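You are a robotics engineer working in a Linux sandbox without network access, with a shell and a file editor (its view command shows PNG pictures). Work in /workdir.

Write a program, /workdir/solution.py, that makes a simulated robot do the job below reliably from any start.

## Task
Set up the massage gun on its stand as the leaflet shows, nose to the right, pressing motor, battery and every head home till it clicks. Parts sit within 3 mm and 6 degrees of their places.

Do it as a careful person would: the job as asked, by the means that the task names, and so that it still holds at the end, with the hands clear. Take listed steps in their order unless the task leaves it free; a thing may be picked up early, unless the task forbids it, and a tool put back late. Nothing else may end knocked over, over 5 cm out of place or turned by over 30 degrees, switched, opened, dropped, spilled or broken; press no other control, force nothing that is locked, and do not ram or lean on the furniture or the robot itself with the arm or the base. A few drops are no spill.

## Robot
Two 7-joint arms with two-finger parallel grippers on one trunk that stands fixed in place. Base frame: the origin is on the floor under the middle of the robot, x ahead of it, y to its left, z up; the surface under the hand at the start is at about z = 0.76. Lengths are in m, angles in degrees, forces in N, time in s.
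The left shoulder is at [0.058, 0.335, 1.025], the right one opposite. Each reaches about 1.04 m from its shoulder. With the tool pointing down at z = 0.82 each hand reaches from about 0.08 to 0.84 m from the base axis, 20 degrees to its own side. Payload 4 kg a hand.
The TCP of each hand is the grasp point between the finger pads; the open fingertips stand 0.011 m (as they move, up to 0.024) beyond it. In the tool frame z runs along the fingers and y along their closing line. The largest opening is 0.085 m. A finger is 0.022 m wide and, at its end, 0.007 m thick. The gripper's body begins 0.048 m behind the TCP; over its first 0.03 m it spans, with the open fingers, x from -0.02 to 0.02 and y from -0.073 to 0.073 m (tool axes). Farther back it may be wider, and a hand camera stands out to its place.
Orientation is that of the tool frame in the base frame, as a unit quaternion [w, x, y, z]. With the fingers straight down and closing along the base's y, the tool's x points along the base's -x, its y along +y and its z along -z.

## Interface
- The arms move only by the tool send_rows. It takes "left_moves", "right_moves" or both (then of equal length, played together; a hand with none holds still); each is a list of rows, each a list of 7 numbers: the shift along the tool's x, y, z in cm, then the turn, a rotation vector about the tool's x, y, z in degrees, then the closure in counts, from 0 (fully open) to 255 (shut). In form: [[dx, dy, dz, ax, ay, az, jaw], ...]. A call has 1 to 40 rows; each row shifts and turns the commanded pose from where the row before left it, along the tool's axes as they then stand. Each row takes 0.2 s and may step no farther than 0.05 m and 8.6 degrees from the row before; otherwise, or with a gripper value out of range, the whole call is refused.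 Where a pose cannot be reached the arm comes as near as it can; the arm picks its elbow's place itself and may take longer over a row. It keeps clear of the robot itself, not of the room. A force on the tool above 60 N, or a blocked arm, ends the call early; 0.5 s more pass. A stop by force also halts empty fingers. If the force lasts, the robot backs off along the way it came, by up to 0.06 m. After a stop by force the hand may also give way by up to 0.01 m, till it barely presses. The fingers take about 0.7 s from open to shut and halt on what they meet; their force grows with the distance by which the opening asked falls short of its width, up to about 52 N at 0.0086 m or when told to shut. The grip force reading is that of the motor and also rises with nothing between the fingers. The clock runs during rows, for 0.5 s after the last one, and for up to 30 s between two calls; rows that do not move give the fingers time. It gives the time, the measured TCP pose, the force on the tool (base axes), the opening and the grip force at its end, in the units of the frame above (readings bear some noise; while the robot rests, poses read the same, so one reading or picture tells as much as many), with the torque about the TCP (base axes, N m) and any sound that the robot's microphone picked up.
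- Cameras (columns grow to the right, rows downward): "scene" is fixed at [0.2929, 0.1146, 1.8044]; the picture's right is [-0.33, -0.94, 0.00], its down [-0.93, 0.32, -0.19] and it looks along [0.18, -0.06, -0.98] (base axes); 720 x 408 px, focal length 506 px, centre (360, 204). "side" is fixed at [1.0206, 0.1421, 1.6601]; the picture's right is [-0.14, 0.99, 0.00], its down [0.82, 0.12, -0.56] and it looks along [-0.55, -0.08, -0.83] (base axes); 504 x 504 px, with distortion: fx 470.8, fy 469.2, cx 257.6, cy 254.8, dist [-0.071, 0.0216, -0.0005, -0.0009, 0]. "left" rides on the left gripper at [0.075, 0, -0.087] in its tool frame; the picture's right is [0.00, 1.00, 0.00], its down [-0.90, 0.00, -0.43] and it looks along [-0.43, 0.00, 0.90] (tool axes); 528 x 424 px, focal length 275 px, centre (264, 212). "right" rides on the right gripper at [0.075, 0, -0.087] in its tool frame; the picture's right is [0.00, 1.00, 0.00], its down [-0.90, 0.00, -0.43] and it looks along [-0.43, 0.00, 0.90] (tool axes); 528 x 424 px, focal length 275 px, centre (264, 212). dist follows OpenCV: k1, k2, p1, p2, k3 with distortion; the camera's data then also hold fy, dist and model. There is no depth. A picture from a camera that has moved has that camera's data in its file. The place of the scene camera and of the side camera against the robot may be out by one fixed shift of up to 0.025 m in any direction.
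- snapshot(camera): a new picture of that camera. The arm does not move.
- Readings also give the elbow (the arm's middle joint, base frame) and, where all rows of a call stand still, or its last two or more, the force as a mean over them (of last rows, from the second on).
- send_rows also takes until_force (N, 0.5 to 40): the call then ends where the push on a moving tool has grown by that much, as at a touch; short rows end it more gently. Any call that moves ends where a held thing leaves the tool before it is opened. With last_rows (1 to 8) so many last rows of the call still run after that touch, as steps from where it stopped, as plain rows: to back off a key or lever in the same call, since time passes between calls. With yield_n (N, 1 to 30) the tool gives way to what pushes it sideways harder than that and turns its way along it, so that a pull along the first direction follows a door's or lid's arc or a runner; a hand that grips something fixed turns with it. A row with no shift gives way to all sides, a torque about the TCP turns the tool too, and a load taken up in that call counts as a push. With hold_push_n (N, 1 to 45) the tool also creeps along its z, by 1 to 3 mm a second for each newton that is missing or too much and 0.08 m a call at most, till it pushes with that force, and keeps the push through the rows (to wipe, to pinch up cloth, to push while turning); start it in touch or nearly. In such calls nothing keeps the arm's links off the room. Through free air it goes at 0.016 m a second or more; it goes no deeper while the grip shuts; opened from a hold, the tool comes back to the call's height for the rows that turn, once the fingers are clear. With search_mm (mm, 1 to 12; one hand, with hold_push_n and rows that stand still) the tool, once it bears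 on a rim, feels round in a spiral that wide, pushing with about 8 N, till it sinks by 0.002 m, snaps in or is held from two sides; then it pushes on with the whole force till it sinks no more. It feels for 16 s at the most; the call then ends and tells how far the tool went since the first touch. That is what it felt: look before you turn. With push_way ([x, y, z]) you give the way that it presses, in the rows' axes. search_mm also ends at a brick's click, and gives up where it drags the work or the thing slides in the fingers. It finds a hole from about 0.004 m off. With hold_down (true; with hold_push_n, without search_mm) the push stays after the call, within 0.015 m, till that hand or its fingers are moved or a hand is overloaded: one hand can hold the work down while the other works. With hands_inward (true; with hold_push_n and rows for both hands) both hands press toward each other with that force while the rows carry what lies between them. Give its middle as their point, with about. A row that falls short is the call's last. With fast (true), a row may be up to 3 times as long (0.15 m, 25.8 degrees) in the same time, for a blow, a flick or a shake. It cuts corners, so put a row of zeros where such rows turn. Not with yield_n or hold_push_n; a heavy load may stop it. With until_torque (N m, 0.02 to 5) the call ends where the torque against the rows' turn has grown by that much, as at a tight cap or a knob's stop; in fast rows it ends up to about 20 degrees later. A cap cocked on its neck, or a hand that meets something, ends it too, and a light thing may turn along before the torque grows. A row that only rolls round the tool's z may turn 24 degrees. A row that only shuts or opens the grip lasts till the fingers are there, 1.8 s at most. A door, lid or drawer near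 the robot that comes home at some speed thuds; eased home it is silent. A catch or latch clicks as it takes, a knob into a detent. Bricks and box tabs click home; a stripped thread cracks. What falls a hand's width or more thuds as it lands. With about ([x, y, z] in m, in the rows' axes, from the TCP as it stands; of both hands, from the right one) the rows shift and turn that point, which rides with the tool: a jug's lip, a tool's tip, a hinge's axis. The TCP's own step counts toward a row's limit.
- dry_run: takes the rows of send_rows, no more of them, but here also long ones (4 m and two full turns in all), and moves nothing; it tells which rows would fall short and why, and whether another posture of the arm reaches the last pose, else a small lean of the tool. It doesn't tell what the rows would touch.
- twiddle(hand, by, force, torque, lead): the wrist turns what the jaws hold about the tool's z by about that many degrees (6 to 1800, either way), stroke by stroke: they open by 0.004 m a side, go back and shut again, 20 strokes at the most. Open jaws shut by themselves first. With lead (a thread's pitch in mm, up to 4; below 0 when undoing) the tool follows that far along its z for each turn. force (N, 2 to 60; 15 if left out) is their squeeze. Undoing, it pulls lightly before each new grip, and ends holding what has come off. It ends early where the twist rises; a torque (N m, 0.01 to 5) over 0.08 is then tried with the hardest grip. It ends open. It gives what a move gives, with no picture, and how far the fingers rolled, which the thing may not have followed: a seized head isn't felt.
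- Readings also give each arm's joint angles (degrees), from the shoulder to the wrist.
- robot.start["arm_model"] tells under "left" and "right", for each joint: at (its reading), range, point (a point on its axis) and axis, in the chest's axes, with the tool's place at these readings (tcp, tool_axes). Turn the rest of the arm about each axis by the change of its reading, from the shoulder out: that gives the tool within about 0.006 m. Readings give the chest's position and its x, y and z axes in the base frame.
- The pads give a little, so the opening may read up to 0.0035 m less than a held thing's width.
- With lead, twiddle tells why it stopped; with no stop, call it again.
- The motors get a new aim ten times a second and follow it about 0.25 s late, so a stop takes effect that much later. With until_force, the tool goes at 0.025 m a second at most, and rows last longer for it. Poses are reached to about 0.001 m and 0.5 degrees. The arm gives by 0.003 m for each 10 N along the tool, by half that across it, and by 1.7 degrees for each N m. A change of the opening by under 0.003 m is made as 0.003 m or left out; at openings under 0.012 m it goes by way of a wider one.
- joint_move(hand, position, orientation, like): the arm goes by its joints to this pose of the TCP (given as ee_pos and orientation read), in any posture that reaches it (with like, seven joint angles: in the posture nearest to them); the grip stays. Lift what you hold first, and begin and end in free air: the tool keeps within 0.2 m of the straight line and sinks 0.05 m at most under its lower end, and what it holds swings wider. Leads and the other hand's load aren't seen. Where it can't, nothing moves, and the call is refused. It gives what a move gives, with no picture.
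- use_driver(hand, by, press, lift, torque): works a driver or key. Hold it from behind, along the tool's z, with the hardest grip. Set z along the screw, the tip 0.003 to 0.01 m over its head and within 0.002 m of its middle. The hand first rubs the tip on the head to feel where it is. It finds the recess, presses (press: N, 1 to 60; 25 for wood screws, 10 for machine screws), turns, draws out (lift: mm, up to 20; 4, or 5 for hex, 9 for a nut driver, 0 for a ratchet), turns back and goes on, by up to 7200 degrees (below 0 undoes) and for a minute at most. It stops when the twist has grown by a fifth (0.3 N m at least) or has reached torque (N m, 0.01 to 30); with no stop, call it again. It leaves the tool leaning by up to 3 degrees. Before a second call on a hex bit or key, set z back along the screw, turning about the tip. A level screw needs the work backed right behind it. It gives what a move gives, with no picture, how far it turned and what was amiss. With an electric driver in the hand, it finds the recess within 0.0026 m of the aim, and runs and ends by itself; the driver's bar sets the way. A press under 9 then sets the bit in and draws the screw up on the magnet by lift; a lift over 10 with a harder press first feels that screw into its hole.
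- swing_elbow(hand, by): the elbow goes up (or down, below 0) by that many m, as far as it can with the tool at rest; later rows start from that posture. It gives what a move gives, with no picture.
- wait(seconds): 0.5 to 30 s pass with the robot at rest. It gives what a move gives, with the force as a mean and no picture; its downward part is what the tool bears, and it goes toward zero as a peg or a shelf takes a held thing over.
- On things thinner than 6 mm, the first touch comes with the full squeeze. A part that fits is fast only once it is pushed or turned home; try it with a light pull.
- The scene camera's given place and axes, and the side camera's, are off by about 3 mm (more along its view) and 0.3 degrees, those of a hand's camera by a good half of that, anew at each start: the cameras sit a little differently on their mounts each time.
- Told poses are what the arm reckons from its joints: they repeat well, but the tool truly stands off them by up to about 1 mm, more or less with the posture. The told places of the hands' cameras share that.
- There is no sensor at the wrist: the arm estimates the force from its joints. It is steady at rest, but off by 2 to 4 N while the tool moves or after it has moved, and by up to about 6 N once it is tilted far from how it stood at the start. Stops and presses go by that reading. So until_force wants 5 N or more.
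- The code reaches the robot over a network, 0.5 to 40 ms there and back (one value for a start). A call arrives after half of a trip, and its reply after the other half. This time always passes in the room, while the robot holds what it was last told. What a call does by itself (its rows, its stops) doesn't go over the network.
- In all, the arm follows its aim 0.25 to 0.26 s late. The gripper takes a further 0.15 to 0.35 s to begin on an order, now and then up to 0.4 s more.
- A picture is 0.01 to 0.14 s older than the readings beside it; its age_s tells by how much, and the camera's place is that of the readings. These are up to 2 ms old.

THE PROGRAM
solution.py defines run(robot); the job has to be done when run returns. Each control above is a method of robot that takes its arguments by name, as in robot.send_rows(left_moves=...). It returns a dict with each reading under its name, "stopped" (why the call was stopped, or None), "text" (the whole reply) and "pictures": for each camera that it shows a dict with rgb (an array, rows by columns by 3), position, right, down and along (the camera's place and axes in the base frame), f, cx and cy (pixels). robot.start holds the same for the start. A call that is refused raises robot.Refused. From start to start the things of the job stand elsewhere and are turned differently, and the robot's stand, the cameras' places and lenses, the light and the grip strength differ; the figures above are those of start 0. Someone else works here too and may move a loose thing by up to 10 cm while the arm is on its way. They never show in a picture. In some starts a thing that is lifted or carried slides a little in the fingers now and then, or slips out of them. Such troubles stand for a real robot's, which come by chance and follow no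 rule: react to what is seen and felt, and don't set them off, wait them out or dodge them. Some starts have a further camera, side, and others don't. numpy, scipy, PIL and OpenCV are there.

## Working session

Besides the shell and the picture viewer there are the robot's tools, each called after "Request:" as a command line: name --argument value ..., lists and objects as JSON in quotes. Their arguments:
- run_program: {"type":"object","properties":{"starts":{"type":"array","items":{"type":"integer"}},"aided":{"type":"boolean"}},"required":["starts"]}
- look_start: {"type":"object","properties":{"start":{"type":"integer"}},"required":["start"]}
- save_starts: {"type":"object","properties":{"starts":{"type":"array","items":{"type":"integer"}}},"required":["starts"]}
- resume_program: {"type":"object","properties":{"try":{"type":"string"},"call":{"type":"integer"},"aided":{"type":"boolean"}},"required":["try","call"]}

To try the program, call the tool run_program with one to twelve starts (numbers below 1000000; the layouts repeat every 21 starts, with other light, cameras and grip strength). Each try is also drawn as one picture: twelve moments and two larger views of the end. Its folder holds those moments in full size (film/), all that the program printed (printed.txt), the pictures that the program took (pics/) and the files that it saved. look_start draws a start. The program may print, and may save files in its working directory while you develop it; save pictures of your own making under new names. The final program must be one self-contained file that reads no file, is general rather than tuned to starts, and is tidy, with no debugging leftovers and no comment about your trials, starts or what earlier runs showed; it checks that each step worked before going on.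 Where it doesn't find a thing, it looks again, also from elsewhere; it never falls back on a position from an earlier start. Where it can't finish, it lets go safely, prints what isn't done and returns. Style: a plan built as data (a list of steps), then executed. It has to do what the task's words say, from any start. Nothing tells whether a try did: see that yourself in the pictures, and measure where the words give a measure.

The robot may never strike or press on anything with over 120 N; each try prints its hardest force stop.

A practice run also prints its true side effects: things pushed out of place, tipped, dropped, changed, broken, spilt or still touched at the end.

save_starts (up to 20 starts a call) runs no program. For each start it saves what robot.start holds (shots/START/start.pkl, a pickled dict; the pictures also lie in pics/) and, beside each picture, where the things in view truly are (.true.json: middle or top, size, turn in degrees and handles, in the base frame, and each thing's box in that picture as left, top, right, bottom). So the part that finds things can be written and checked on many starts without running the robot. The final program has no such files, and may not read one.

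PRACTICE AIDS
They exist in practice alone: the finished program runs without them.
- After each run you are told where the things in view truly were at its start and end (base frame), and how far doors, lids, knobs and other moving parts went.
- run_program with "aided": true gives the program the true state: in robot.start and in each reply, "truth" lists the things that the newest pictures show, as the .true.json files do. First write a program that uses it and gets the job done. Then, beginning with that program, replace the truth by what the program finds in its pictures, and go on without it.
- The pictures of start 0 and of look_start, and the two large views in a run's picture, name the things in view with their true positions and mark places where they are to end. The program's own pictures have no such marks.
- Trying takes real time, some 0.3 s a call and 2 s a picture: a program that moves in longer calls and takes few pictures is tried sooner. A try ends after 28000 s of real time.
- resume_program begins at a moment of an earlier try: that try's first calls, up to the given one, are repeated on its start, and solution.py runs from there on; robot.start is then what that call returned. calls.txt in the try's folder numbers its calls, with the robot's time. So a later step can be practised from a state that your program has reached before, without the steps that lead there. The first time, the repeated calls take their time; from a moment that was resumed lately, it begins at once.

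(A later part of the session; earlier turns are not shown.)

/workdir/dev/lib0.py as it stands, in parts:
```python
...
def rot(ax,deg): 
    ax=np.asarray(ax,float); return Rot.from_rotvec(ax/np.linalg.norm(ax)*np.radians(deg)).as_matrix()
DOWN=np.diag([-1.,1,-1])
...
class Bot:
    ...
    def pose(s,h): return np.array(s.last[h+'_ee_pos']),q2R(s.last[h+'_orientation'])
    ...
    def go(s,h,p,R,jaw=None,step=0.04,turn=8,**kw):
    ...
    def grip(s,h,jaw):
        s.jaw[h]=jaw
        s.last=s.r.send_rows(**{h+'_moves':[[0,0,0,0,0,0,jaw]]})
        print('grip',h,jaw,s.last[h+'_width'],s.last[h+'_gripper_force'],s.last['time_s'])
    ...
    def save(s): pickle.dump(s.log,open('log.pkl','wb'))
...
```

View /workdir/v/a.png

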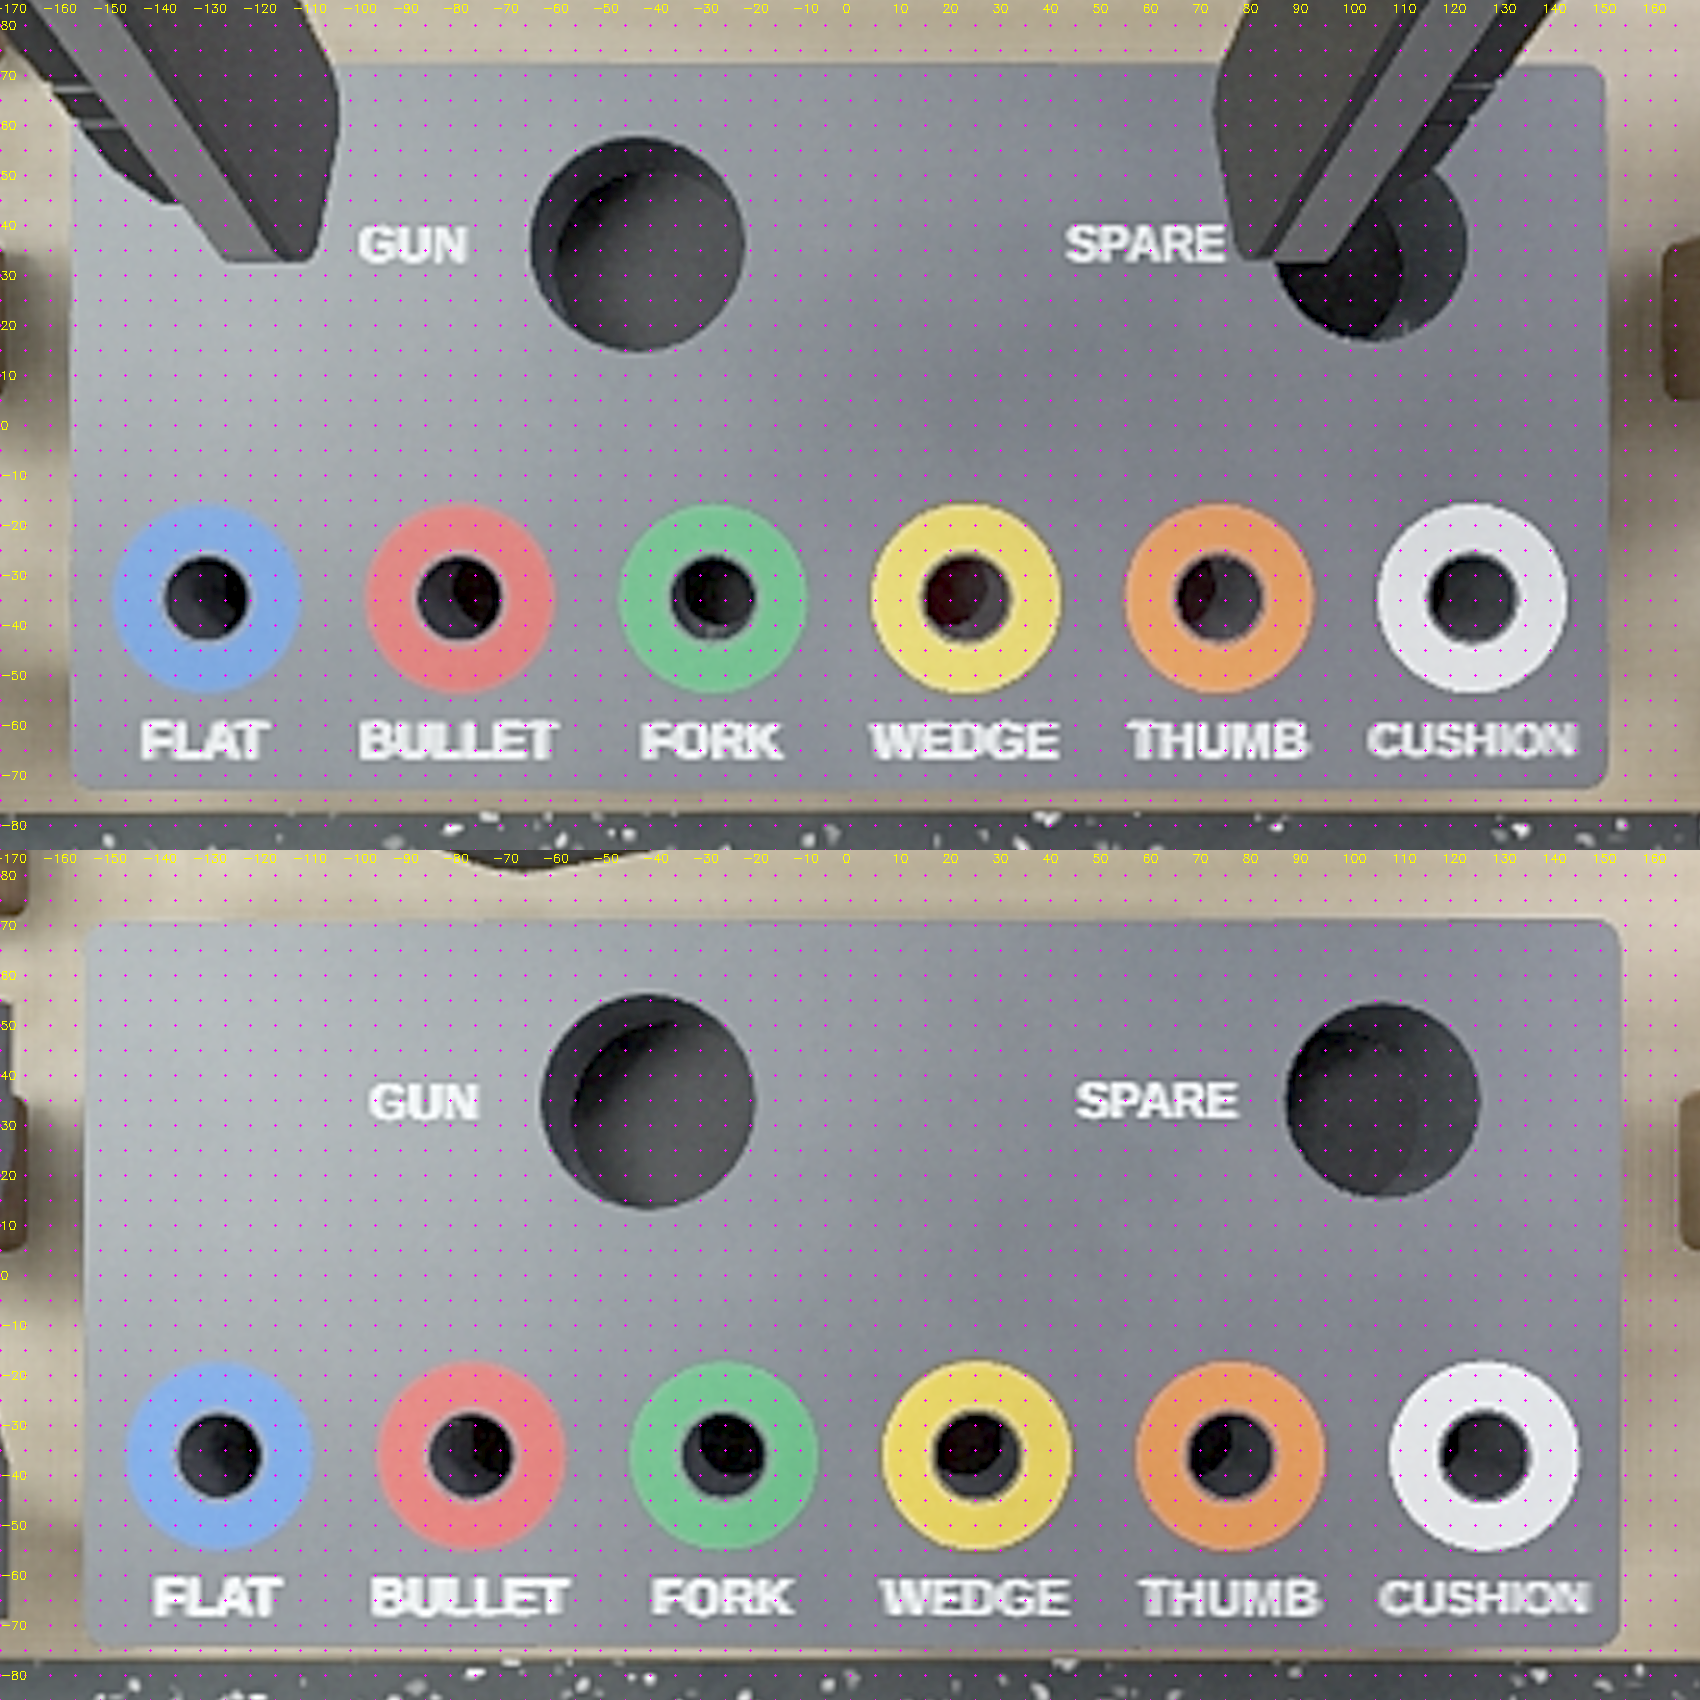

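View /workdir/v/b.png

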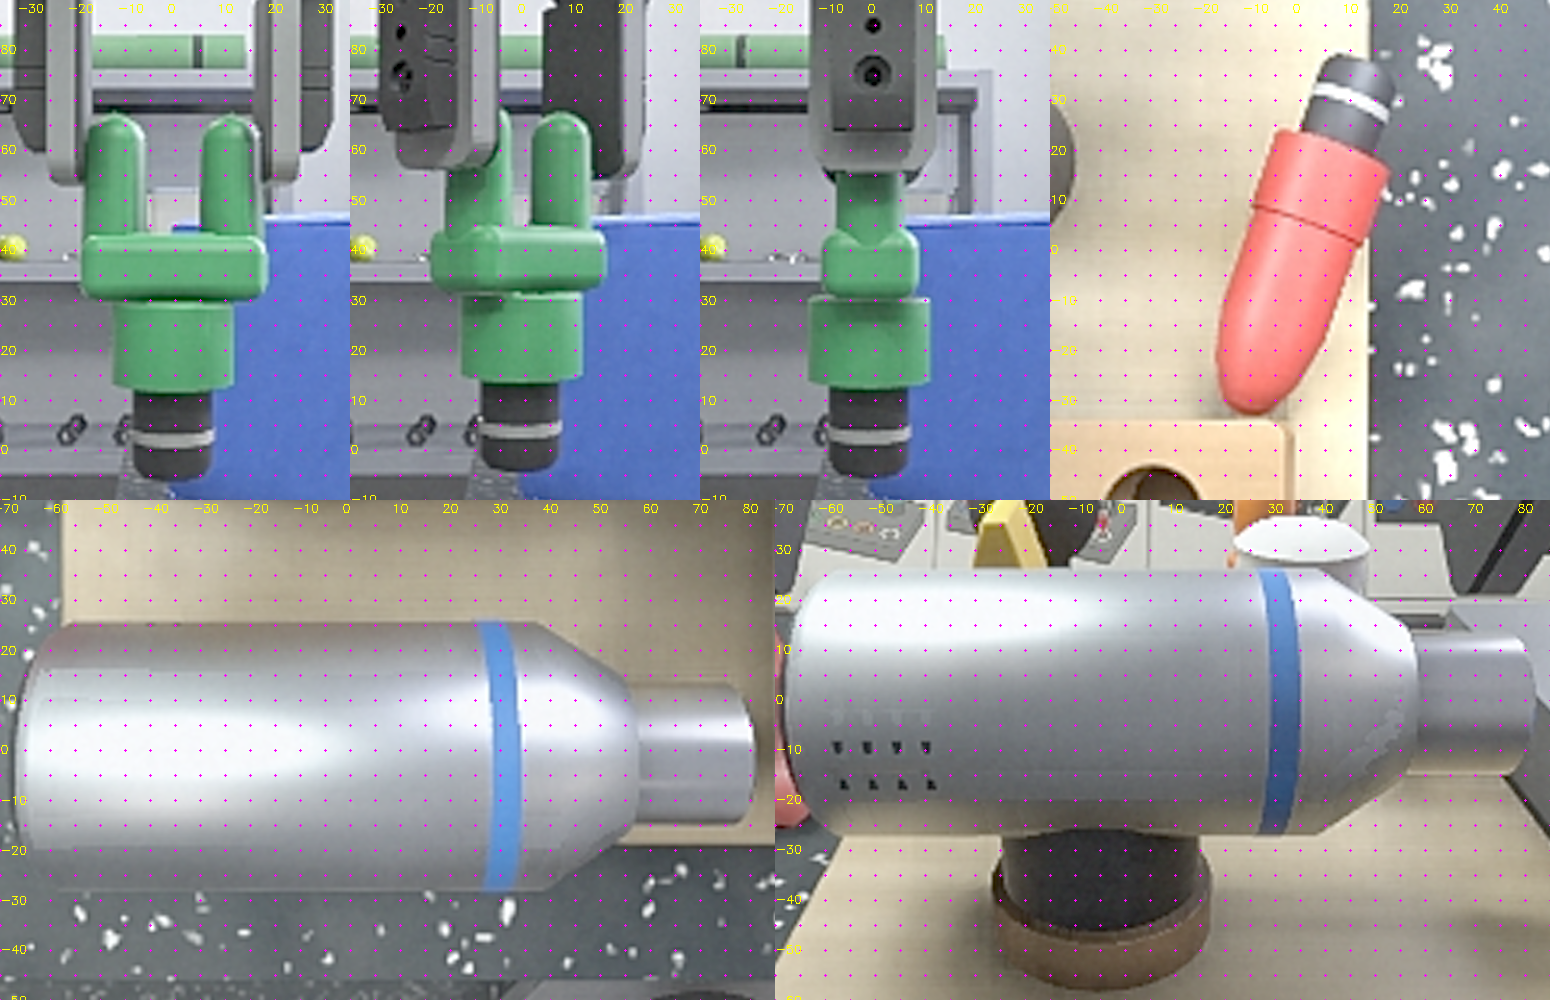

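View /workdir/v/c.png

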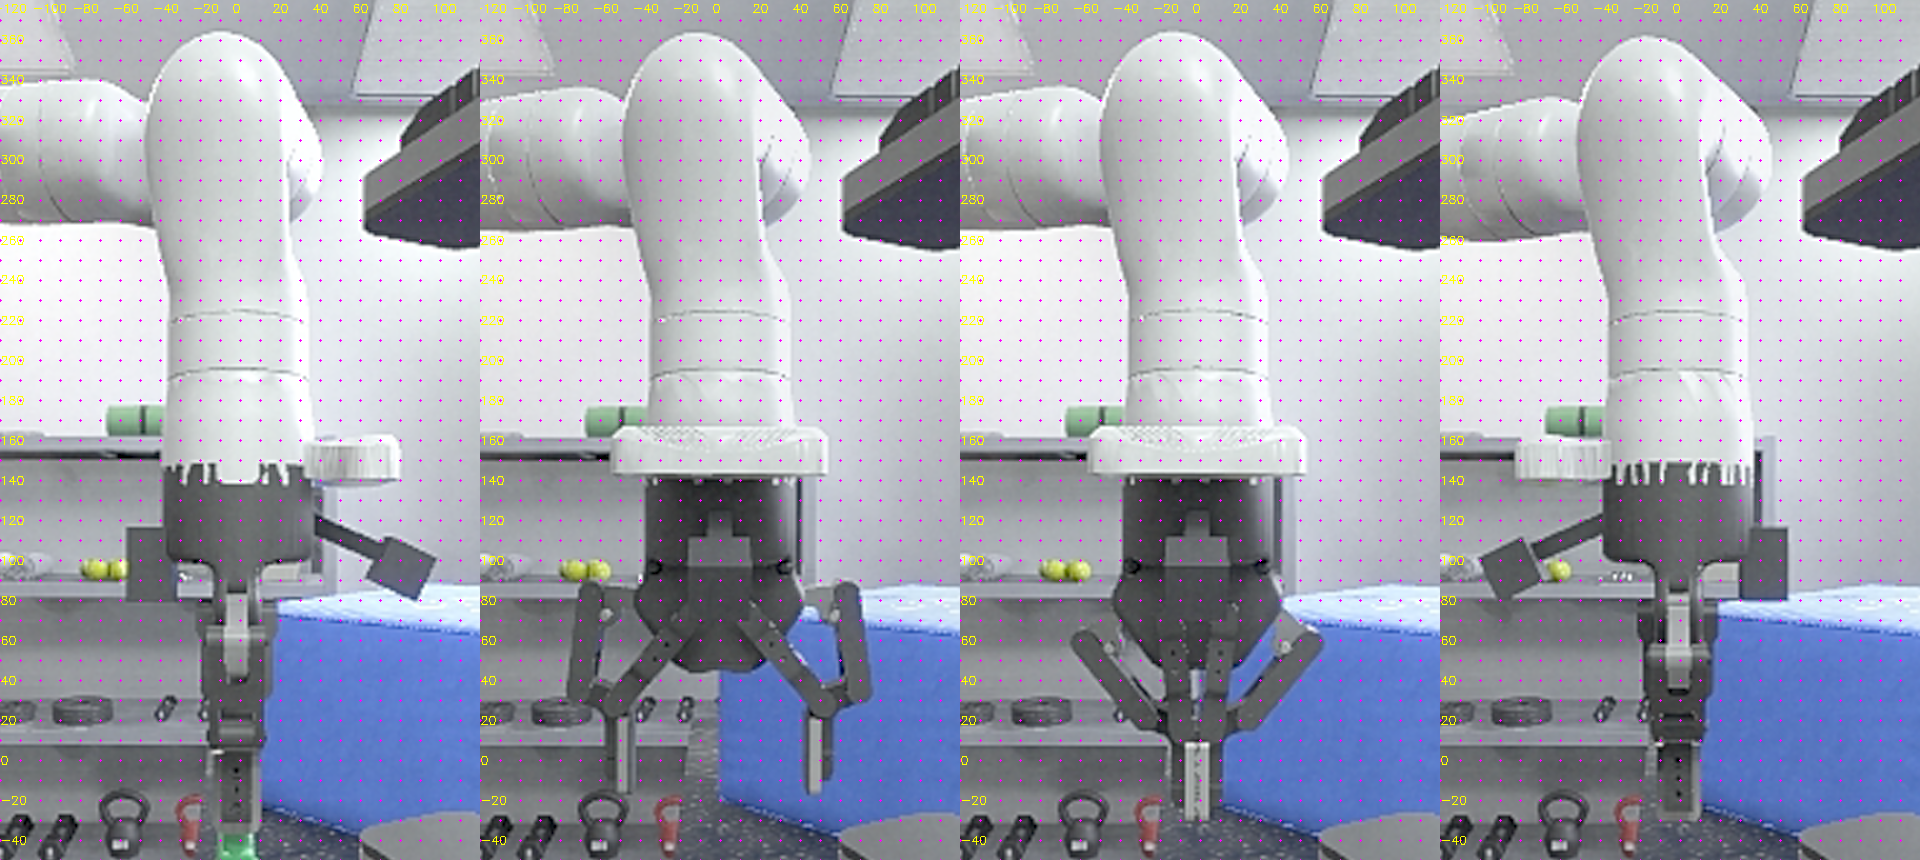

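```bash
cd /workdir; cat >> dev/lib0.py <<'E'
def jaw(w): return int(np.clip((0.0852-w)/0.000333,0,255))
def extra(r):
    return [l for l in r['text'].split('\n') if not l.startswith(('left_','right_','chest','time_s','left joints','right joints'))]
def tru(b,names):
    r=b.r.snapshot(camera='scene'); T={t['name']:t for t in r['truth']}
    r=b.r.snapshot(camera='right'); T.update({t['name']:t for t in r['truth']})
    for n in names:
        t=T.get(n); print('  TRUE',n,t and (t['centre'],t['yaw'],t['tilt'],t['foot_top_z']))
    return T
E
cat > dev/e4.py <<'E'
def run(robot):
    b=Bot(robot)
    T={t['name']:t for t in robot.start['truth']}
    S=np.array([0.570,0.085,0.806])
    def hole(u,v): return S+[v,-u,0]
    def pick(h,name,gz,R,w,dxy=(0,0)):
        c=np.array(T[name]['centre'])+[*dxy,0]
        b.go(h,[c[0],c[1],1.0],R,jaw(w)); b.go(h,[c[0],c[1],gz+.02],R); b.go(h,[c[0],c[1],gz],R)
        b.grip(h,255); p,_=b.pose(h); b.go(h,[c[0],c[1],1.03],R); return p-[c[0],c[1],T[name]['foot_top_z'][0]]
    def creep(h,R,n,dz=0.002):
        for i in range(n):
            b.last=robot.send_rows(**{h+'_moves':[[*(R.T@[0,0,-dz*100]),0,0,0,255],[0,0,0,0,0,0,255]]})
            r=b.last; print('   ',r[h+'_ee_pos'],r[h+'_contact_force'],r['stopped'],extra(r))
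            if r[h+'_contact_force'][2]>45: break
    def push(h,n,rows=5,**kw):
        b.last=r=robot.send_rows(**{h+'_moves':[[0,0,0,0,0,0,255]]*rows},hold_push_n=n,**kw)
        print('push',n,kw,r['time_s'],r[h+'_ee_pos'],r[h+'_contact_force'],r['stopped'],extra(r),[k for k in r if not k.startswith(('left','right'))])
    def put(h,name,foot,off,R,w,mode):
        p=foot+off
        b.go(h,[p[0],p[1],max(1.03,p[2]+.02)],R); b.go(h,p+[0,0,0.01],R); b.go(h,p+[0,0,0.003],R)
        print('rim at',p)
        if mode=='creep': creep(h,R,22)
        else:
            push(h,10,search_mm=5); tru(b,[name]); push(h,20); push(h,30); push(h,45)
        tru(b,[name])
        b.grip(h,jaw(w)); b.go(h,[p[0],p[1],1.05],R); tru(b,[name,'gun stand'])
    b.go('left',[0.45,0.45,1.1],DOWN)
    off=pick('right','spare battery',0.845,DOWN,0.06); put('right','spare battery',hole(.105,.035),off,DOWN,0.06,'creep')
    off=pick('right','gun handle',0.875,DOWN,0.06); put('right','gun handle',hole(-.040,.035)+[0.002,0.001,0],off,DOWN,0.06,'search')
    R=rot(Y,-30)@DOWN
    off=pick('right','flat head',0.842,DOWN,0.06); put('right','flat head',hole(-.125,-.035),off,DOWN,0.06,'creep')
    b.go('right',[0.45,-0.3,1.1],DOWN)
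    off=pick('left','cushion head',0.845,DOWN,0.06); put('left','cushion head',hole(.125,-.035)+[0.002,0.002,0],off,DOWN,0.06,'search')
    R=rot(Z,90)@DOWN
    off=pick('left','gun motor',0.832,R,0.08,(0,0.005)); 
    Tn=tru(b,['gun handle']); t=Tn['gun handle']
    put('left','gun motor',np.r_[hole(-.040,.035)[:2],t['foot_top_z'][1]],off,R,0.08,'creep')
    b.save()
E
cat dev/lib0.py dev/kin.py dev/e4.py > solution.py
```

```text
(no output)
```

Request:
run_program --starts '[15]' --aided true

```text
start 15: the program ran to its end; ended at 201 s after 152 calls; force stops 1, the hardest at 60 N; side effects: none; picture: runs/007_start15/film.png
truly, at the start (base frame, m): gun stand middle [0.57, 0.085, 0.79], turned -90.0 degrees; gun handle middle [0.51, -0.138, 0.836], turned 172.0 degrees; gun motor middle [0.517, 0.344, 0.819], turned -90.0 degrees; spare battery middle [0.667, -0.165, 0.81], turned -90.0 degrees; flat head middle [0.595, -0.125, 0.808], turned 0.0 degrees; bullet head middle [0.648, -0.232, 0.786], turned 161.0 degrees; fork head middle [0.515, -0.205, 0.815], turned 0.0 degrees; wedge head middle [0.595, 0.375, 0.814], turned 0.0 degrees; thumb head middle [0.67, 0.295, 0.814], turned 0.0 degrees; cushion head middle [0.595, 0.295, 0.812], turned 0.0 degrees; ball head middle [0.67, 0.375, 0.818], turned 0.0 degrees; grey latch tongue middle [0.723, -0.074, 0.904], turned to 0.0 degrees (shut 0.0, open 20.0); A-marked box front latch middle [0.733, -0.074, 0.911], turned to 165.0 degrees (shut 0.0, open 165.0); drying board middle [0.595, 0.085, 0.779], turned -90.0 degrees; red gym shorts middle [0.602, 0.566, 0.79], its own corners (two of the hem, then the upper outer ends) [[0.558, 0.453, 0.785], [0.531, 0.568, 0.761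], [0.678, 0.602, 0.762], [0.578, 0.432, 0.767]], the middle of its top edge [0.725, 0.531, 0.776], 19% lying open
truly, at the end (base frame, m): gun stand middle [0.543, 0.097, 0.79], turned -83.0 degrees; gun handle middle [0.572, 0.143, 0.843], turned 178.0 degrees; gun motor middle [0.616, 0.092, 0.838], turned -8.0 degrees; spare battery middle [0.591, -0.002, 0.818], turned -86.0 degrees; flat head middle [0.537, 0.21, 0.834], turned -6.0 degrees; bullet head middle [0.648, -0.237, 0.786], turned -120.0 degrees; fork head middle [0.515, -0.206, 0.815], turned 0.0 degrees; wedge head middle [0.595, 0.374, 0.814], turned 0.0 degrees; thumb head middle [0.67, 0.294, 0.814], turned 0.0 degrees; cushion head middle [0.544, -0.041, 0.838], turned 1.0 degrees; ball head middle [0.67, 0.374, 0.818], turned 0.0 degrees; drying board middle [0.595, 0.083, 0.779], turned -90.0 degrees; grey latch tongue middle [0.723, -0.074, 0.904], turned to 0.0 degrees (shut 0.0, open 20.0); A-marked box front latch middle [0.733, -0.074, 0.911], turned to 165.0 degrees (shut 0.0, open 165.0); massage gun leaflet middle [0.851, 0.331, 0.893], turned -92.0 degrees; A-marked box middle [0.873, -0.074, 0.848], turned 0.0 degrees
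truly, parts that move: grey latch tongue turns from 0 (shut) to 20 (open) degrees: 0 at the start, 0 to 0 on the way, 0 at the end; A-marked box front latch turns from 0 (shut) to 165 (open) degrees: 165 at the start, 165 to 165 on the way, 165 at the end; kitchen scale tare button slides from 0 (shut) to 2 (open) mm: -0 at the start, -0 to -0 on the way, -0 at the end
37.1, 62.0, 26.6, 79.5, 52.7] []
rim at [0.6046 0.1247 0.95  ]
    [0.6047, 0.1247, 0.9511] [-0.8, -2.2, -4.6] None ['stops so far: 1, the hardest at 60 N']
    [0.6046, 0.1249, 0.9497] [-0.8, -2.2, -4.1] None ['stops so far: 1, the hardest at 60 N']
    [0.6048, 0.1246, 0.9475] [-0.4, -2.0, -4.2] None ['stops so far: 1, the hardest at 60 N']
    [0.6041, 0.125, 0.9449] [0.4, -1.6, -4.0] None ['stops so far: 1, the hardest at 60 N']
    [0.6043, 0.1253, 0.9431] [0.5, -1.5, -3.8] None ['stops so far: 1, the hardest at 60 N']
    [0.6046, 0.1252, 0.9414] [-0.3, -0.7, -3.6] None ['stops so far: 1, the hardest at 60 N']
    [0.6046, 0.1251, 0.9395] [0.2, -1.1, -4.1] None ['stops so far: 1, the hardest at 60 N']
    [0.6045, 0.125, 0.9382] [0.3, -0.9, -2.5] None ['stops so far: 1, the hardest at 60 N']
    [0.6046, 0.1249, 0.9382] [0.3, -0.7, 2.5] None ['stops so far: 1, the hardest at 60 N']
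    [0.6047, 0.1246, 0.9382] [0.0, -0.9, 5.3] None ['stops so far: 1, the hardest at 60 N']
    [0.6049, 0.1245, 0.9381] [-0.1, -0.4, 8.4] None ['stops so far: 1, the hardest at 60 N']
    [0.6048, 0.1248, 0.9381] [0.3, -0.9, 11.3] None ['stops so far: 1, the hardest at 60 N']
    [0.6051, 0.1242, 0.9379] [0.4, -0.1, 14.5] None ['stops so far: 1, the hardest at 60 N']
    [0.6053, 0.1242, 0.9379] [0.1, -0.3, 17.1] None ['stops so far: 1, the hardest at 60 N']
    [0.6056, 0.124, 0.9379] [-0.1, -0.3, 19.6] None ['stops so far: 1, the hardest at 60 N']
    [0.6062, 0.1242, 0.9372] [0.3, -0.6, 22.1] None ['stops so far: 1, the hardest at 60 N']
    [0.6064, 0.1241, 0.9371] [0.1, -1.1, 22.5] None ['stops so far: 1, the hardest at 60 N']
    [0.607, 0.1238, 0.9353] [1.5, -1.4, 21.6] None ['stops so far: 1, the hardest at 60 N']
    [0.6086, 0.1228, 0.9323] [5.6, -2.7, 20.1] None ['stops so far: 1, the hardest at 60 N']
    [0.6088, 0.1226, 0.9317] [5.7, -3.2, 21.9] None ['stops so far: 1, the hardest at 60 N']
    [0.6094, 0.1223, 0.9308] [5.8, -3.0, 22.8] None ['stops so far: 1, the hardest at 60 N']
    [0.6095, 0.1224, 0.9302] [6.7, -4.2, 25.0] None ['stops so far: 1, the hardest at 60 N']
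  TRUE gun motor ([0.608, 0.117, 0.921], -90.0, 10, [0.88, 0.963])
grip left 15 0.0805 0.1 198.7
go left [0.6046 0.1247 1.05  ] err [ -3.2   2.3 -22.5] [ 0.1621  0.8104 -0.1621] None t 200.6 F [0.2, -0.8, -0.3] q [5.8, 44.0, -36.9, 51.6, 24.3, 91.4, 56.2] []
  TRUE gun motor ([0.616, 0.092, 0.838], -8.0, 62, [0.769, 0.906])
  TRUE gun stand ([0.543, 0.097, 0.79], -83.0, 0, [0.774, 0.806])
```

```bash
cd /workdir; cut -c1-420 runs/007_start15/printed.txt | sed 's/ q \[.*//' 
```

```text
go left [0.45 0.45 1.1 ] err [ 0.1  0.6 -0.1] [-0.2292 -0.1146  0.1146] None t 1.4 F [0.5, -2.2, 0.0]
go right [ 0.667 -0.165  1.   ] err [ 0.1  0.  -0.6] [0.1146 0.1146 0.    ] None t 3.3 F [-0.9, 0.6, -0.5]
go right [ 0.667 -0.165  0.865] err [ 0.1 -0.4 -0.2] [ 0.      0.     -0.1146] None t 4.6 F [-1.7, -0.3, 0.6]
go right [ 0.667 -0.165  0.845] err [0.6 0.  1.6] [ 0.     -0.1146  0.    ] None t 5.3 F [0.0, -0.1, -0.1]
grip right 255 0.038 50.2 7.4
go right [ 0.667 -0.165  1.03 ] err [-1.2  0.  -0.3] [0. 0. 0.] None t 8.9 F [0.1, 0.1, -2.2]
go right [ 0.6055 -0.02    1.03  ] err [ 0.9 -0.1  0.9] [-0.1146 -0.2292 -0.2292] None t 10.2 F [-0.5, -0.7, -1.9]
go right [ 0.6055 -0.02    0.8876] err [-0.2  0.6  0.2] [ 0.     -0.1146  0.4584] None t 11.6 F [-0.6, 0.1, -0.6]
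go right [ 0.6055 -0.02    0.8806] err [-0.9 -0.5 -1. ] [-0.1146  0.1146  0.    ] None t 12.4 F [-0.7, 0.7, -2.5]
rim at [ 0.6055 -0.02    0.8776]
    [0.6046, -0.02, 0.8778] [-0.6, 0.6, -1.4] None []
    [0.6055, -0.0203, 0.8763] [0.7, 0.2, -0.5] None []
    [0.6055, -0.0201, 0.8762] [1.4, -0.2, 2.8] None []
    [0.6059, -0.0197, 0.8754] [2.0, -0.3, 4.1] None []
    [0.606, -0.0204, 0.869] [2.3, 0.0, -1.3] None []
    [0.606, -0.0203, 0.8678] [2.6, 0.4, 0.8] None []
    [0.6059, -0.02, 0.8666] [2.7, -0.1, 2.0] None []
    [0.6059, -0.02, 0.8644] [2.6, -0.7, 1.4] None []
    [0.6057, -0.0204, 0.8629] [3.0, -0.8, 0.9] None []
    [0.6056, -0.0202, 0.8609] [2.2, -2.0, 2.2] None []
    [0.6058, -0.0201, 0.8599] [2.0, -1.8, 4.1] None []
    [0.6057, -0.0202, 0.8592] [1.0, -1.9, 6.7] None []
    [0.6058, -0.0202, 0.8586] [0.0, -2.2, 7.9] None []
    [0.6059, -0.0201, 0.8563] [0.6, -1.7, 7.6] None []
    [0.6059, -0.0201, 0.854] [0.2, -2.2, 7.6] None []
    [0.6059, -0.0203, 0.8517] [1.1, -1.5, 7.3] None ['heard: snap']
    [0.606, -0.0202, 0.8515] [0.4, -2.2, 9.5] None []
    [0.606, -0.0202, 0.8515] [0.0, -2.6, 11.4] None []
    [0.6061, -0.0202, 0.8514] [-1.0, -2.9, 14.1] None []
    [0.6061, -0.0202, 0.8514] [-0.3, -3.3, 16.7] None []
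    [0.6063, -0.0202, 0.8513] [-0.7, -3.9, 19.0] None []
    [0.6065, -0.0203, 0.8514] [-0.9, -3.1, 21.5] None []
  TRUE spare battery ([0.606, -0.02, 0.816], -90.0, 0, [0.78, 0.852])
grip right 75 0.0597 0.1 35.4
go right [ 0.6055 -0.02    1.05  ] err [ -1.2   0.5 -15.7] [-0.1146  0.4584 -0.1146] None t 36.9 F [0.6, 0.0, -0.7]
  TRUE spare battery ([0.606, -0.02, 0.816], -90.0, 0, [0.78, 0.852])
  TRUE gun stand ([0.57, 0.085, 0.79], -90.0, 0, [0.774, 0.806])
go right [ 0.51  -0.138  1.   ] err [-0.1 -0.7 -0.4] [ 0.3438 -0.2292  0.    ] None t 38.4 F [0.2, 0.8, 0.9]
go right [ 0.51  -0.138  0.895] err [ 0.1 -0.5  0.1] [-0.3438  0.1146  0.    ] None t 39.8 F [-0.2, 1.3, -0.3]
go right [ 0.51  -0.138  0.875] err [-0.1  0.8  0.3] [0.1146 0.     0.    ] None t 40.5 F [-1.0, -0.7, 0.1]
grip right 255 0.0416 50.9 41.8
go right [ 0.51  -0.138  1.03 ] err [-0.1  0.  -0.1] [0.1146 0.     0.    ] None t 43.1 F [-0.5, 0.4, -2.5]
go right [0.6068 0.1265 1.03  ] err [-19.4 -52.1  -1.4] [0. 0. 0.] None t 45.5 F [-1.0, -0.6, -2.7]
go right [0.6068 0.1265 0.9172] err [-3.5 -5.5  9.5] [ 0.1146 -0.4584  0.    ] None t 47.7 F [-0.4, 0.3, -2.8]
go right [0.6068 0.1265 0.9102] err [-0.8 -1.3 -1.4] [ 0.1146 -0.3438  0.    ] None t 48.9 F [-1.1, 0.6, -2.5]
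rim at [0.6068 0.1265 0.9072]
push 10 {'search_mm': 5} 67.8 [0.6099, 0.126, 0.882] [-3.8, -6.9, 6.6] None ['right hand out of reach, approached as far as the arm can: row 5 (row 5: joint 4 at its end (1 is at the shoulder); short by 0.0 m and 0.0 degrees)', 'the right tool went since the first touch: [0.004, 0.0012, 0.0007]'] ['stopped', 'text', 'time_s', 'the right tool went since the first touch', 'chest position', 'chest axes', 'truth', 'pictu
  TRUE gun handle ([0.609, 0.126, 0.843], 172.0, 3, [0.78, 0.906])
push 20 {} 69.4 [0.6095, 0.126, 0.8819] [-6.4, -8.8, 18.0] None [] ['stopped', 'text', 'time_s', 'chest position', 'chest axes', 'truth', 'pictures']
push 30 {} 71.0 [0.6093, 0.1261, 0.8822] [-9.1, -11.0, 27.0] None [] ['stopped', 'text', 'time_s', 'chest position', 'chest axes', 'truth', 'pictures']
push 45 {} 72.5 [0.6094, 0.1264, 0.8821] [-13.5, -15.0, 41.4] None [] ['stopped', 'text', 'time_s', 'chest position', 'chest axes', 'truth', 'pictures']
  TRUE gun handle ([0.609, 0.126, 0.843], 172.0, 3, [0.78, 0.906])
grip right 75 0.0607 0.1 74.7
go right [0.6068 0.1265 1.05  ] err [   2.1    3.1 -161.5] [ 0.2292 -0.3438  0.    ] None t 76.1 F [0.0, -0.7, -0.3]
  TRUE gun handle ([0.606, 0.125, 0.842], 171.0, 0, [0.78, 0.904])
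  TRUE gun stand ([0.57, 0.085, 0.79], -90.0, 0, [0.774, 0.806])
go right [ 0.595 -0.125  1.   ] err [ 1.1  9.3 23.5] [ 3.2076 -1.031   0.8019] None t 79.1 F [-1.9, 7.2, 29.2]
go right [ 0.595 -0.125  0.862] err [ -1.8  20.  126. ] [ 3.2105 -1.4906  1.6053] stopped in row 3 (right hand): the force on the tool passed its limit at 60 N (the readings are from after the stop); the commanded pose is now the measured one t 80.2 F [-0.2, 10.1, 5.8]
go right [ 0.595 -0.125  0.842] err [ 0.2 -9.4 -4.4] [-1.1459  0.     -0.3438] None t 81.5 F [-0.1, 0.6, -0.4]
grip right 255 0.0376 48.8 83.4
go right [ 0.595 -0.125  1.03 ] err [-0.4 -0.1 -2.8] [-0.3438  0.1146 -0.3438] None t 85.6 F [0.0, -0.3, 0.4]
go right [0.535  0.2021 1.03  ] err [ 13.9 -80.7   1.2] [ 0.3438 -0.2292  0.1146] None t 87.8 F [-1.5, -0.3, 0.2]
go right [0.535  0.2021 0.8741] err [ 0.6 -0.3  0.5] [ 0.     -0.1146  0.1146] None t 89.4 F [0.1, -0.8, 1.0]
go right [0.535  0.2021 0.8671] err [-0.1 -0.9  0.3] [0.     0.     0.1146] None t 90.8 F [0.1, -0.5, -0.8]
rim at [0.535  0.2021 0.8641]
    [0.5349, 0.2012, 0.865] [-0.3, -0.9, -0.6] None ['stops so far: 1, the hardest at 60 N']
    [0.535, 0.2011, 0.8628] [0.3, -0.4, -0.6] None ['stops so far: 1, the hardest at 60 N']
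    [0.535, 0.2012, 0.8627] [0.0, -1.2, 2.3] None ['stops so far: 1, the hardest at 60 N']
    [0.535, 0.2012, 0.8627] [-0.7, -1.9, 4.8] None ['stops so far: 1, the hardest at 60 N']
    [0.535, 0.2012, 0.8627] [-1.2, -2.5, 7.4] None ['stops so far: 1, the hardest at 60 N']
    [0.5351, 0.2012, 0.8627] [-1.5, -3.0, 8.7] None ['stops so far: 1, the hardest at 60 N']
    [0.5351, 0.2012, 0.8627] [-1.8, -3.5, 10.0] None ['stops so far: 1, the hardest at 60 N']
    [0.535, 0.2012, 0.8627] [-1.7, -4.3, 14.7] None ['stops so far: 1, the hardest at 60 N']
    [0.5353, 0.2013, 0.8626] [-2.8, -4.4, 16.1] None ['stops so far: 1, the hardest at 60 N']
    [0.5353, 0.2013, 0.8626] [-2.5, -5.7, 18.4] None ['stops so far: 1, the hardest at 60 N']
    [0.5352, 0.2017, 0.8626] [-2.7, -5.4, 20.9] None ['stops so far: 1, the hardest at 60 N']
    [0.5355, 0.2017, 0.8625] [-2.3, -4.8, 22.9] None ['stops so far: 1, the hardest at 60 N']
    [0.5364, 0.2019, 0.8626] [-2.3, -5.0, 25.6] None ['stops so far: 1, the hardest at 60 N']
    [0.5375, 0.2039, 0.8618] [-2.0, -2.9, 26.2] None ['stops so far: 1, the hardest at 60 N']
    [0.5376, 0.2044, 0.8615] [-2.1, -3.4, 27.4] None ['stops so far: 1, the hardest at 60 N']
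    [0.5376, 0.2044, 0.8615] [-1.6, -2.8, 28.9] None ['stops so far: 1, the hardest at 60 N']
    [0.5376, 0.2046, 0.8614] [-2.1, -3.0, 31.0] None ['stops so far: 1, the hardest at 60 N']
    [0.5377, 0.2049, 0.8613] [-2.4, -3.2, 33.3] None ['stops so far: 1, the hardest at 60 N']
    [0.5381, 0.2051, 0.8612] [-2.7, -3.7, 35.2] None ['stops so far: 1, the hardest at 60 N']
    [0.5382, 0.2054, 0.861] [-2.1, -3.6, 37.5] None ['stops so far: 1, the hardest at 60 N']
    [0.5384, 0.2061, 0.8606] [-2.5, -4.4, 39.8] None ['stops so far: 1, the hardest at 60 N']
    [0.5384, 0.2062, 0.8605] [-2.7, -4.1, 41.7] None ['stops so far: 1, the hardest at 60 N']
  TRUE flat head ([0.538, 0.208, 0.834], -6.0, 6, [0.804, 0.865])
grip right 75 0.0604 0.0 113.1
go right [0.535  0.2021 1.05  ] err [  -1.1   -1.4 -161. ] [-0.3438  0.2292 -0.1146] None t 115.3 F [1.1, 1.1, 0.1]
  TRUE flat head ([0.537, 0.21, 0.834], -6.0, 0, [0.806, 0.862])
  TRUE gun stand ([0.543, 0.097, 0.79], -83.0, 0, [0.774, 0.806])
go right [ 0.45 -0.3   1.1 ] err [-0.3 -0.6  1.2] [-0.2292  0.2292 -0.1146] None t 119.6 F [-0.3, -0.1, -0.5]
go left [0.595 0.295 1.   ] err [0.1 1.  0.9] [ 0.     -0.1146  0.1146] None t 122.1 F [0.6, -0.9, -1.1]
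go left [0.595 0.295 0.865] err [-0.7 -0.9 -1.1] [0.     0.     0.1146] None t 123.4 F [-0.2, -1.1, -1.2]
go left [0.595 0.295 0.845] err [-0.2  0.7  0.1] [ 0.2292  0.3438 -0.4584] None t 124.9 F [1.0, -2.6, -0.3]
grip left 255 0.036 50.1 126.7
go left [0.595 0.295 1.03 ] err [ 0.4  0.5 -0.6] [-0.2292 -0.2292  0.1146] None t 129.0 F [-0.7, -0.9, -1.7]
go left [ 0.5368 -0.0374  1.03  ] err [ 0.2  0.3 -0.1] [-0.1146 -0.1146  0.1146] None t 132.1 F [-1.7, 1.7, -1.3]
go left [ 0.5368 -0.0374  0.8812] err [-1.1 -0.7  1.2] [0.1146 0.2292 0.    ] None t 134.1 F [-1.2, -0.2, -2.4]
go left [ 0.5368 -0.0374  0.8742] err [ 0.2 -0.1  0.4] [0.1146 0.2292 0.1146] None t 134.8 F [-0.1, 0.4, -0.7]
rim at [ 0.5368 -0.0374  0.8712]
push 10 {'search_mm': 5} 152.2 [0.5419, -0.0404, 0.8709] [1.4, 2.4, 5.4] None ['the left tool went since the first touch: [0.0049, -0.0024, -0.0002]', 'stops so far: 1, the hardest at 60 N'] ['stopped', 'text', 'time_s', 'the left tool went since the first touch', 'chest position', 'chest axes', 'stops so far', 'truth', 'pictures']
  TRUE cushion head ([0.542, -0.041, 0.838], 1.0, 0, [0.806, 0.87])
push 20 {} 153.8 [0.5419, -0.0407, 0.8709] [-1.8, 6.2, 20.1] None ['stops so far: 1, the hardest at 60 N'] ['stopped', 'text', 'time_s', 'chest position', 'chest axes', 'stops so far', 'truth', 'pictures']
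push 30 {} 155.3 [0.5418, -0.0408, 0.8708] [-4.2, 8.7, 30.1] None ['stops so far: 1, the hardest at 60 N'] ['stopped', 'text', 'time_s', 'chest position', 'chest axes', 'stops so far', 'truth', 'pictures']
push 45 {} 156.8 [0.5438, -0.0418, 0.8692] [-4.5, 8.6, 43.4] None ['stops so far: 1, the hardest at 60 N'] ['stopped', 'text', 'time_s', 'chest position', 'chest axes', 'stops so far', 'truth', 'pictures']
  TRUE cushion head ([0.544, -0.042, 0.838], 1.0, 3, [0.805, 0.871])
grip left 75 0.0604 0.0 158.8
go left [ 0.5368 -0.0374  1.05  ] err [  0.2   0.8 -32.2] [ 0.      1.375  -0.2292] None t 161.1 F [-1.1, 1.5, -0.9]
  TRUE cushion head ([0.544, -0.042, 0.838], 1.0, 0, [0.806, 0.87])
  TRUE gun stand ([0.543, 0.097, 0.79], -83.0, 0, [0.774, 0.806])
go left [0.517 0.349 1.   ] err [0.3 0.5 0.6] [ 0.      0.1621 -0.1621] None t 164.2 F [0.1, -1.5, -0.7]
go left [0.517 0.349 0.852] err [0.8 0.  0.5] [-0.081   0.081  -0.1621] None t 166.3 F [-0.8, -1.5, -2.1]
go left [0.517 0.349 0.832] err [-0.4 -0.5 -0.4] [0.     0.1621 0.3242] None t 167.0 F [0.2, 0.4, -1.9]
grip left 255 0.0515 50.3 168.9
go left [0.517 0.349 1.03 ] err [-0.7 -0.2 -0.1] [-0.     -0.1621 -0.1621] None t 170.6 F [-0.2, -0.2, -6.3]
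  TRUE gun handle ([0.574, 0.141, 0.842], 177.0, 0, [0.78, 0.904])
go left [0.6046 0.1247 1.03  ] err [ 0.6  0.4 -0.8] [ 0.1621 -0.1621 -0.1621] None t 172.5 F [-1.2, -0.8, -4.5]
go left [0.6046 0.1247 0.96  ] err [-0.3 -0.8 -0.1] [-0.2431  0.081   0.1621] None t 174.2 F [0.2, -0.6, -5.3]
go left [0.6046 0.1247 0.953 ] err [ 0.3 -0.   0.4] [ 0.3242 -0.      0.1621] None t 175.7 F [-0.2, -2.4, -4.6]
rim at [0.6046 0.1247 0.95  ]
    [0.6047, 0.1247, 0.9511] [-0.8, -2.2, -4.6] None ['stops so far: 1, the hardest at 60 N']
    [0.6046, 0.1249, 0.9497] [-0.8, -2.2, -4.1] None ['stops so far: 1, the hardest at 60 N']
    [0.6048, 0.1246, 0.9475] [-0.4, -2.0, -4.2] None ['stops so far: 1, the hardest at 60 N']
    [0.6041, 0.125, 0.9449] [0.4, -1.6, -4.0] None ['stops so far: 1, the hardest at 60 N']
    [0.6043, 0.1253, 0.9431] [0.5, -1.5, -3.8] None ['stops so far: 1, the hardest at 60 N']
    [0.6046, 0.1252, 0.9414] [-0.3, -0.7, -3.6] None ['stops so far: 1, the hardest at 60 N']
    [0.6046, 0.1251, 0.9395] [0.2, -1.1, -4.1] None ['stops so far: 1, the hardest at 60 N']
    [0.6045, 0.125, 0.9382] [0.3, -0.9, -2.5] None ['stops so far: 1, the hardest at 60 N']
    [0.6046, 0.1249, 0.9382] [0.3, -0.7, 2.5] None ['stops so far: 1, the hardest at 60 N']
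    [0.6047, 0.1246, 0.9382] [0.0, -0.9, 5.3] None ['stops so far: 1, the hardest at 60 N']
    [0.6049, 0.1245, 0.9381] [-0.1, -0.4, 8.4] None ['stops so far: 1, the hardest at 60 N']
    [0.6048, 0.1248, 0.9381] [0.3, -0.9, 11.3] None ['stops so far: 1, the hardest at 60 N']
    [0.6051, 0.1242, 0.9379] [0.4, -0.1, 14.5] None ['stops so far: 1, the hardest at 60 N']
    [0.6053, 0.1242, 0.9379] [0.1, -0.3, 17.1] None ['stops so far: 1, the hardest at 60 N']
    [0.6056, 0.124, 0.9379] [-0.1, -0.3, 19.6] None ['stops so far: 1, the hardest at 60 N']
    [0.6062, 0.1242, 0.9372] [0.3, -0.6, 22.1] None ['stops so far: 1, the hardest at 60 N']
    [0.6064, 0.1241, 0.9371] [0.1, -1.1, 22.5] None ['stops so far: 1, the hardest at 60 N']
    [0.607, 0.1238, 0.9353] [1.5, -1.4, 21.6] None ['stops so far: 1, the hardest at 60 N']
    [0.6086, 0.1228, 0.9323] [5.6, -2.7, 20.1] None ['stops so far: 1, the hardest at 60 N']
    [0.6088, 0.1226, 0.9317] [5.7, -3.2, 21.9] None ['stops so far: 1, the hardest at 60 N']
    [0.6094, 0.1223, 0.9308] [5.8, -3.0, 22.8] None ['stops so far: 1, the hardest at 60 N']
    [0.6095, 0.1224, 0.9302] [6.7, -4.2, 25.0] None ['stops so far: 1, the hardest at 60 N']
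  TRUE gun motor ([0.608, 0.117, 0.921], -90.0, 10, [0.88, 0.963])
grip left 15 0.0805 0.1 198.7
go left [0.6046 0.1247 1.05  ] err [ -3.2   2.3 -22.5] [ 0.1621  0.8104 -0.1621] None t 200.6 F [0.2, -0.8, -0.3]
  TRUE gun motor ([0.616, 0.092, 0.838], -8.0, 62, [0.769, 0.906])
  TRUE gun stand ([0.543, 0.097, 0.79], -83.0, 0, [0.774, 0.806])
```

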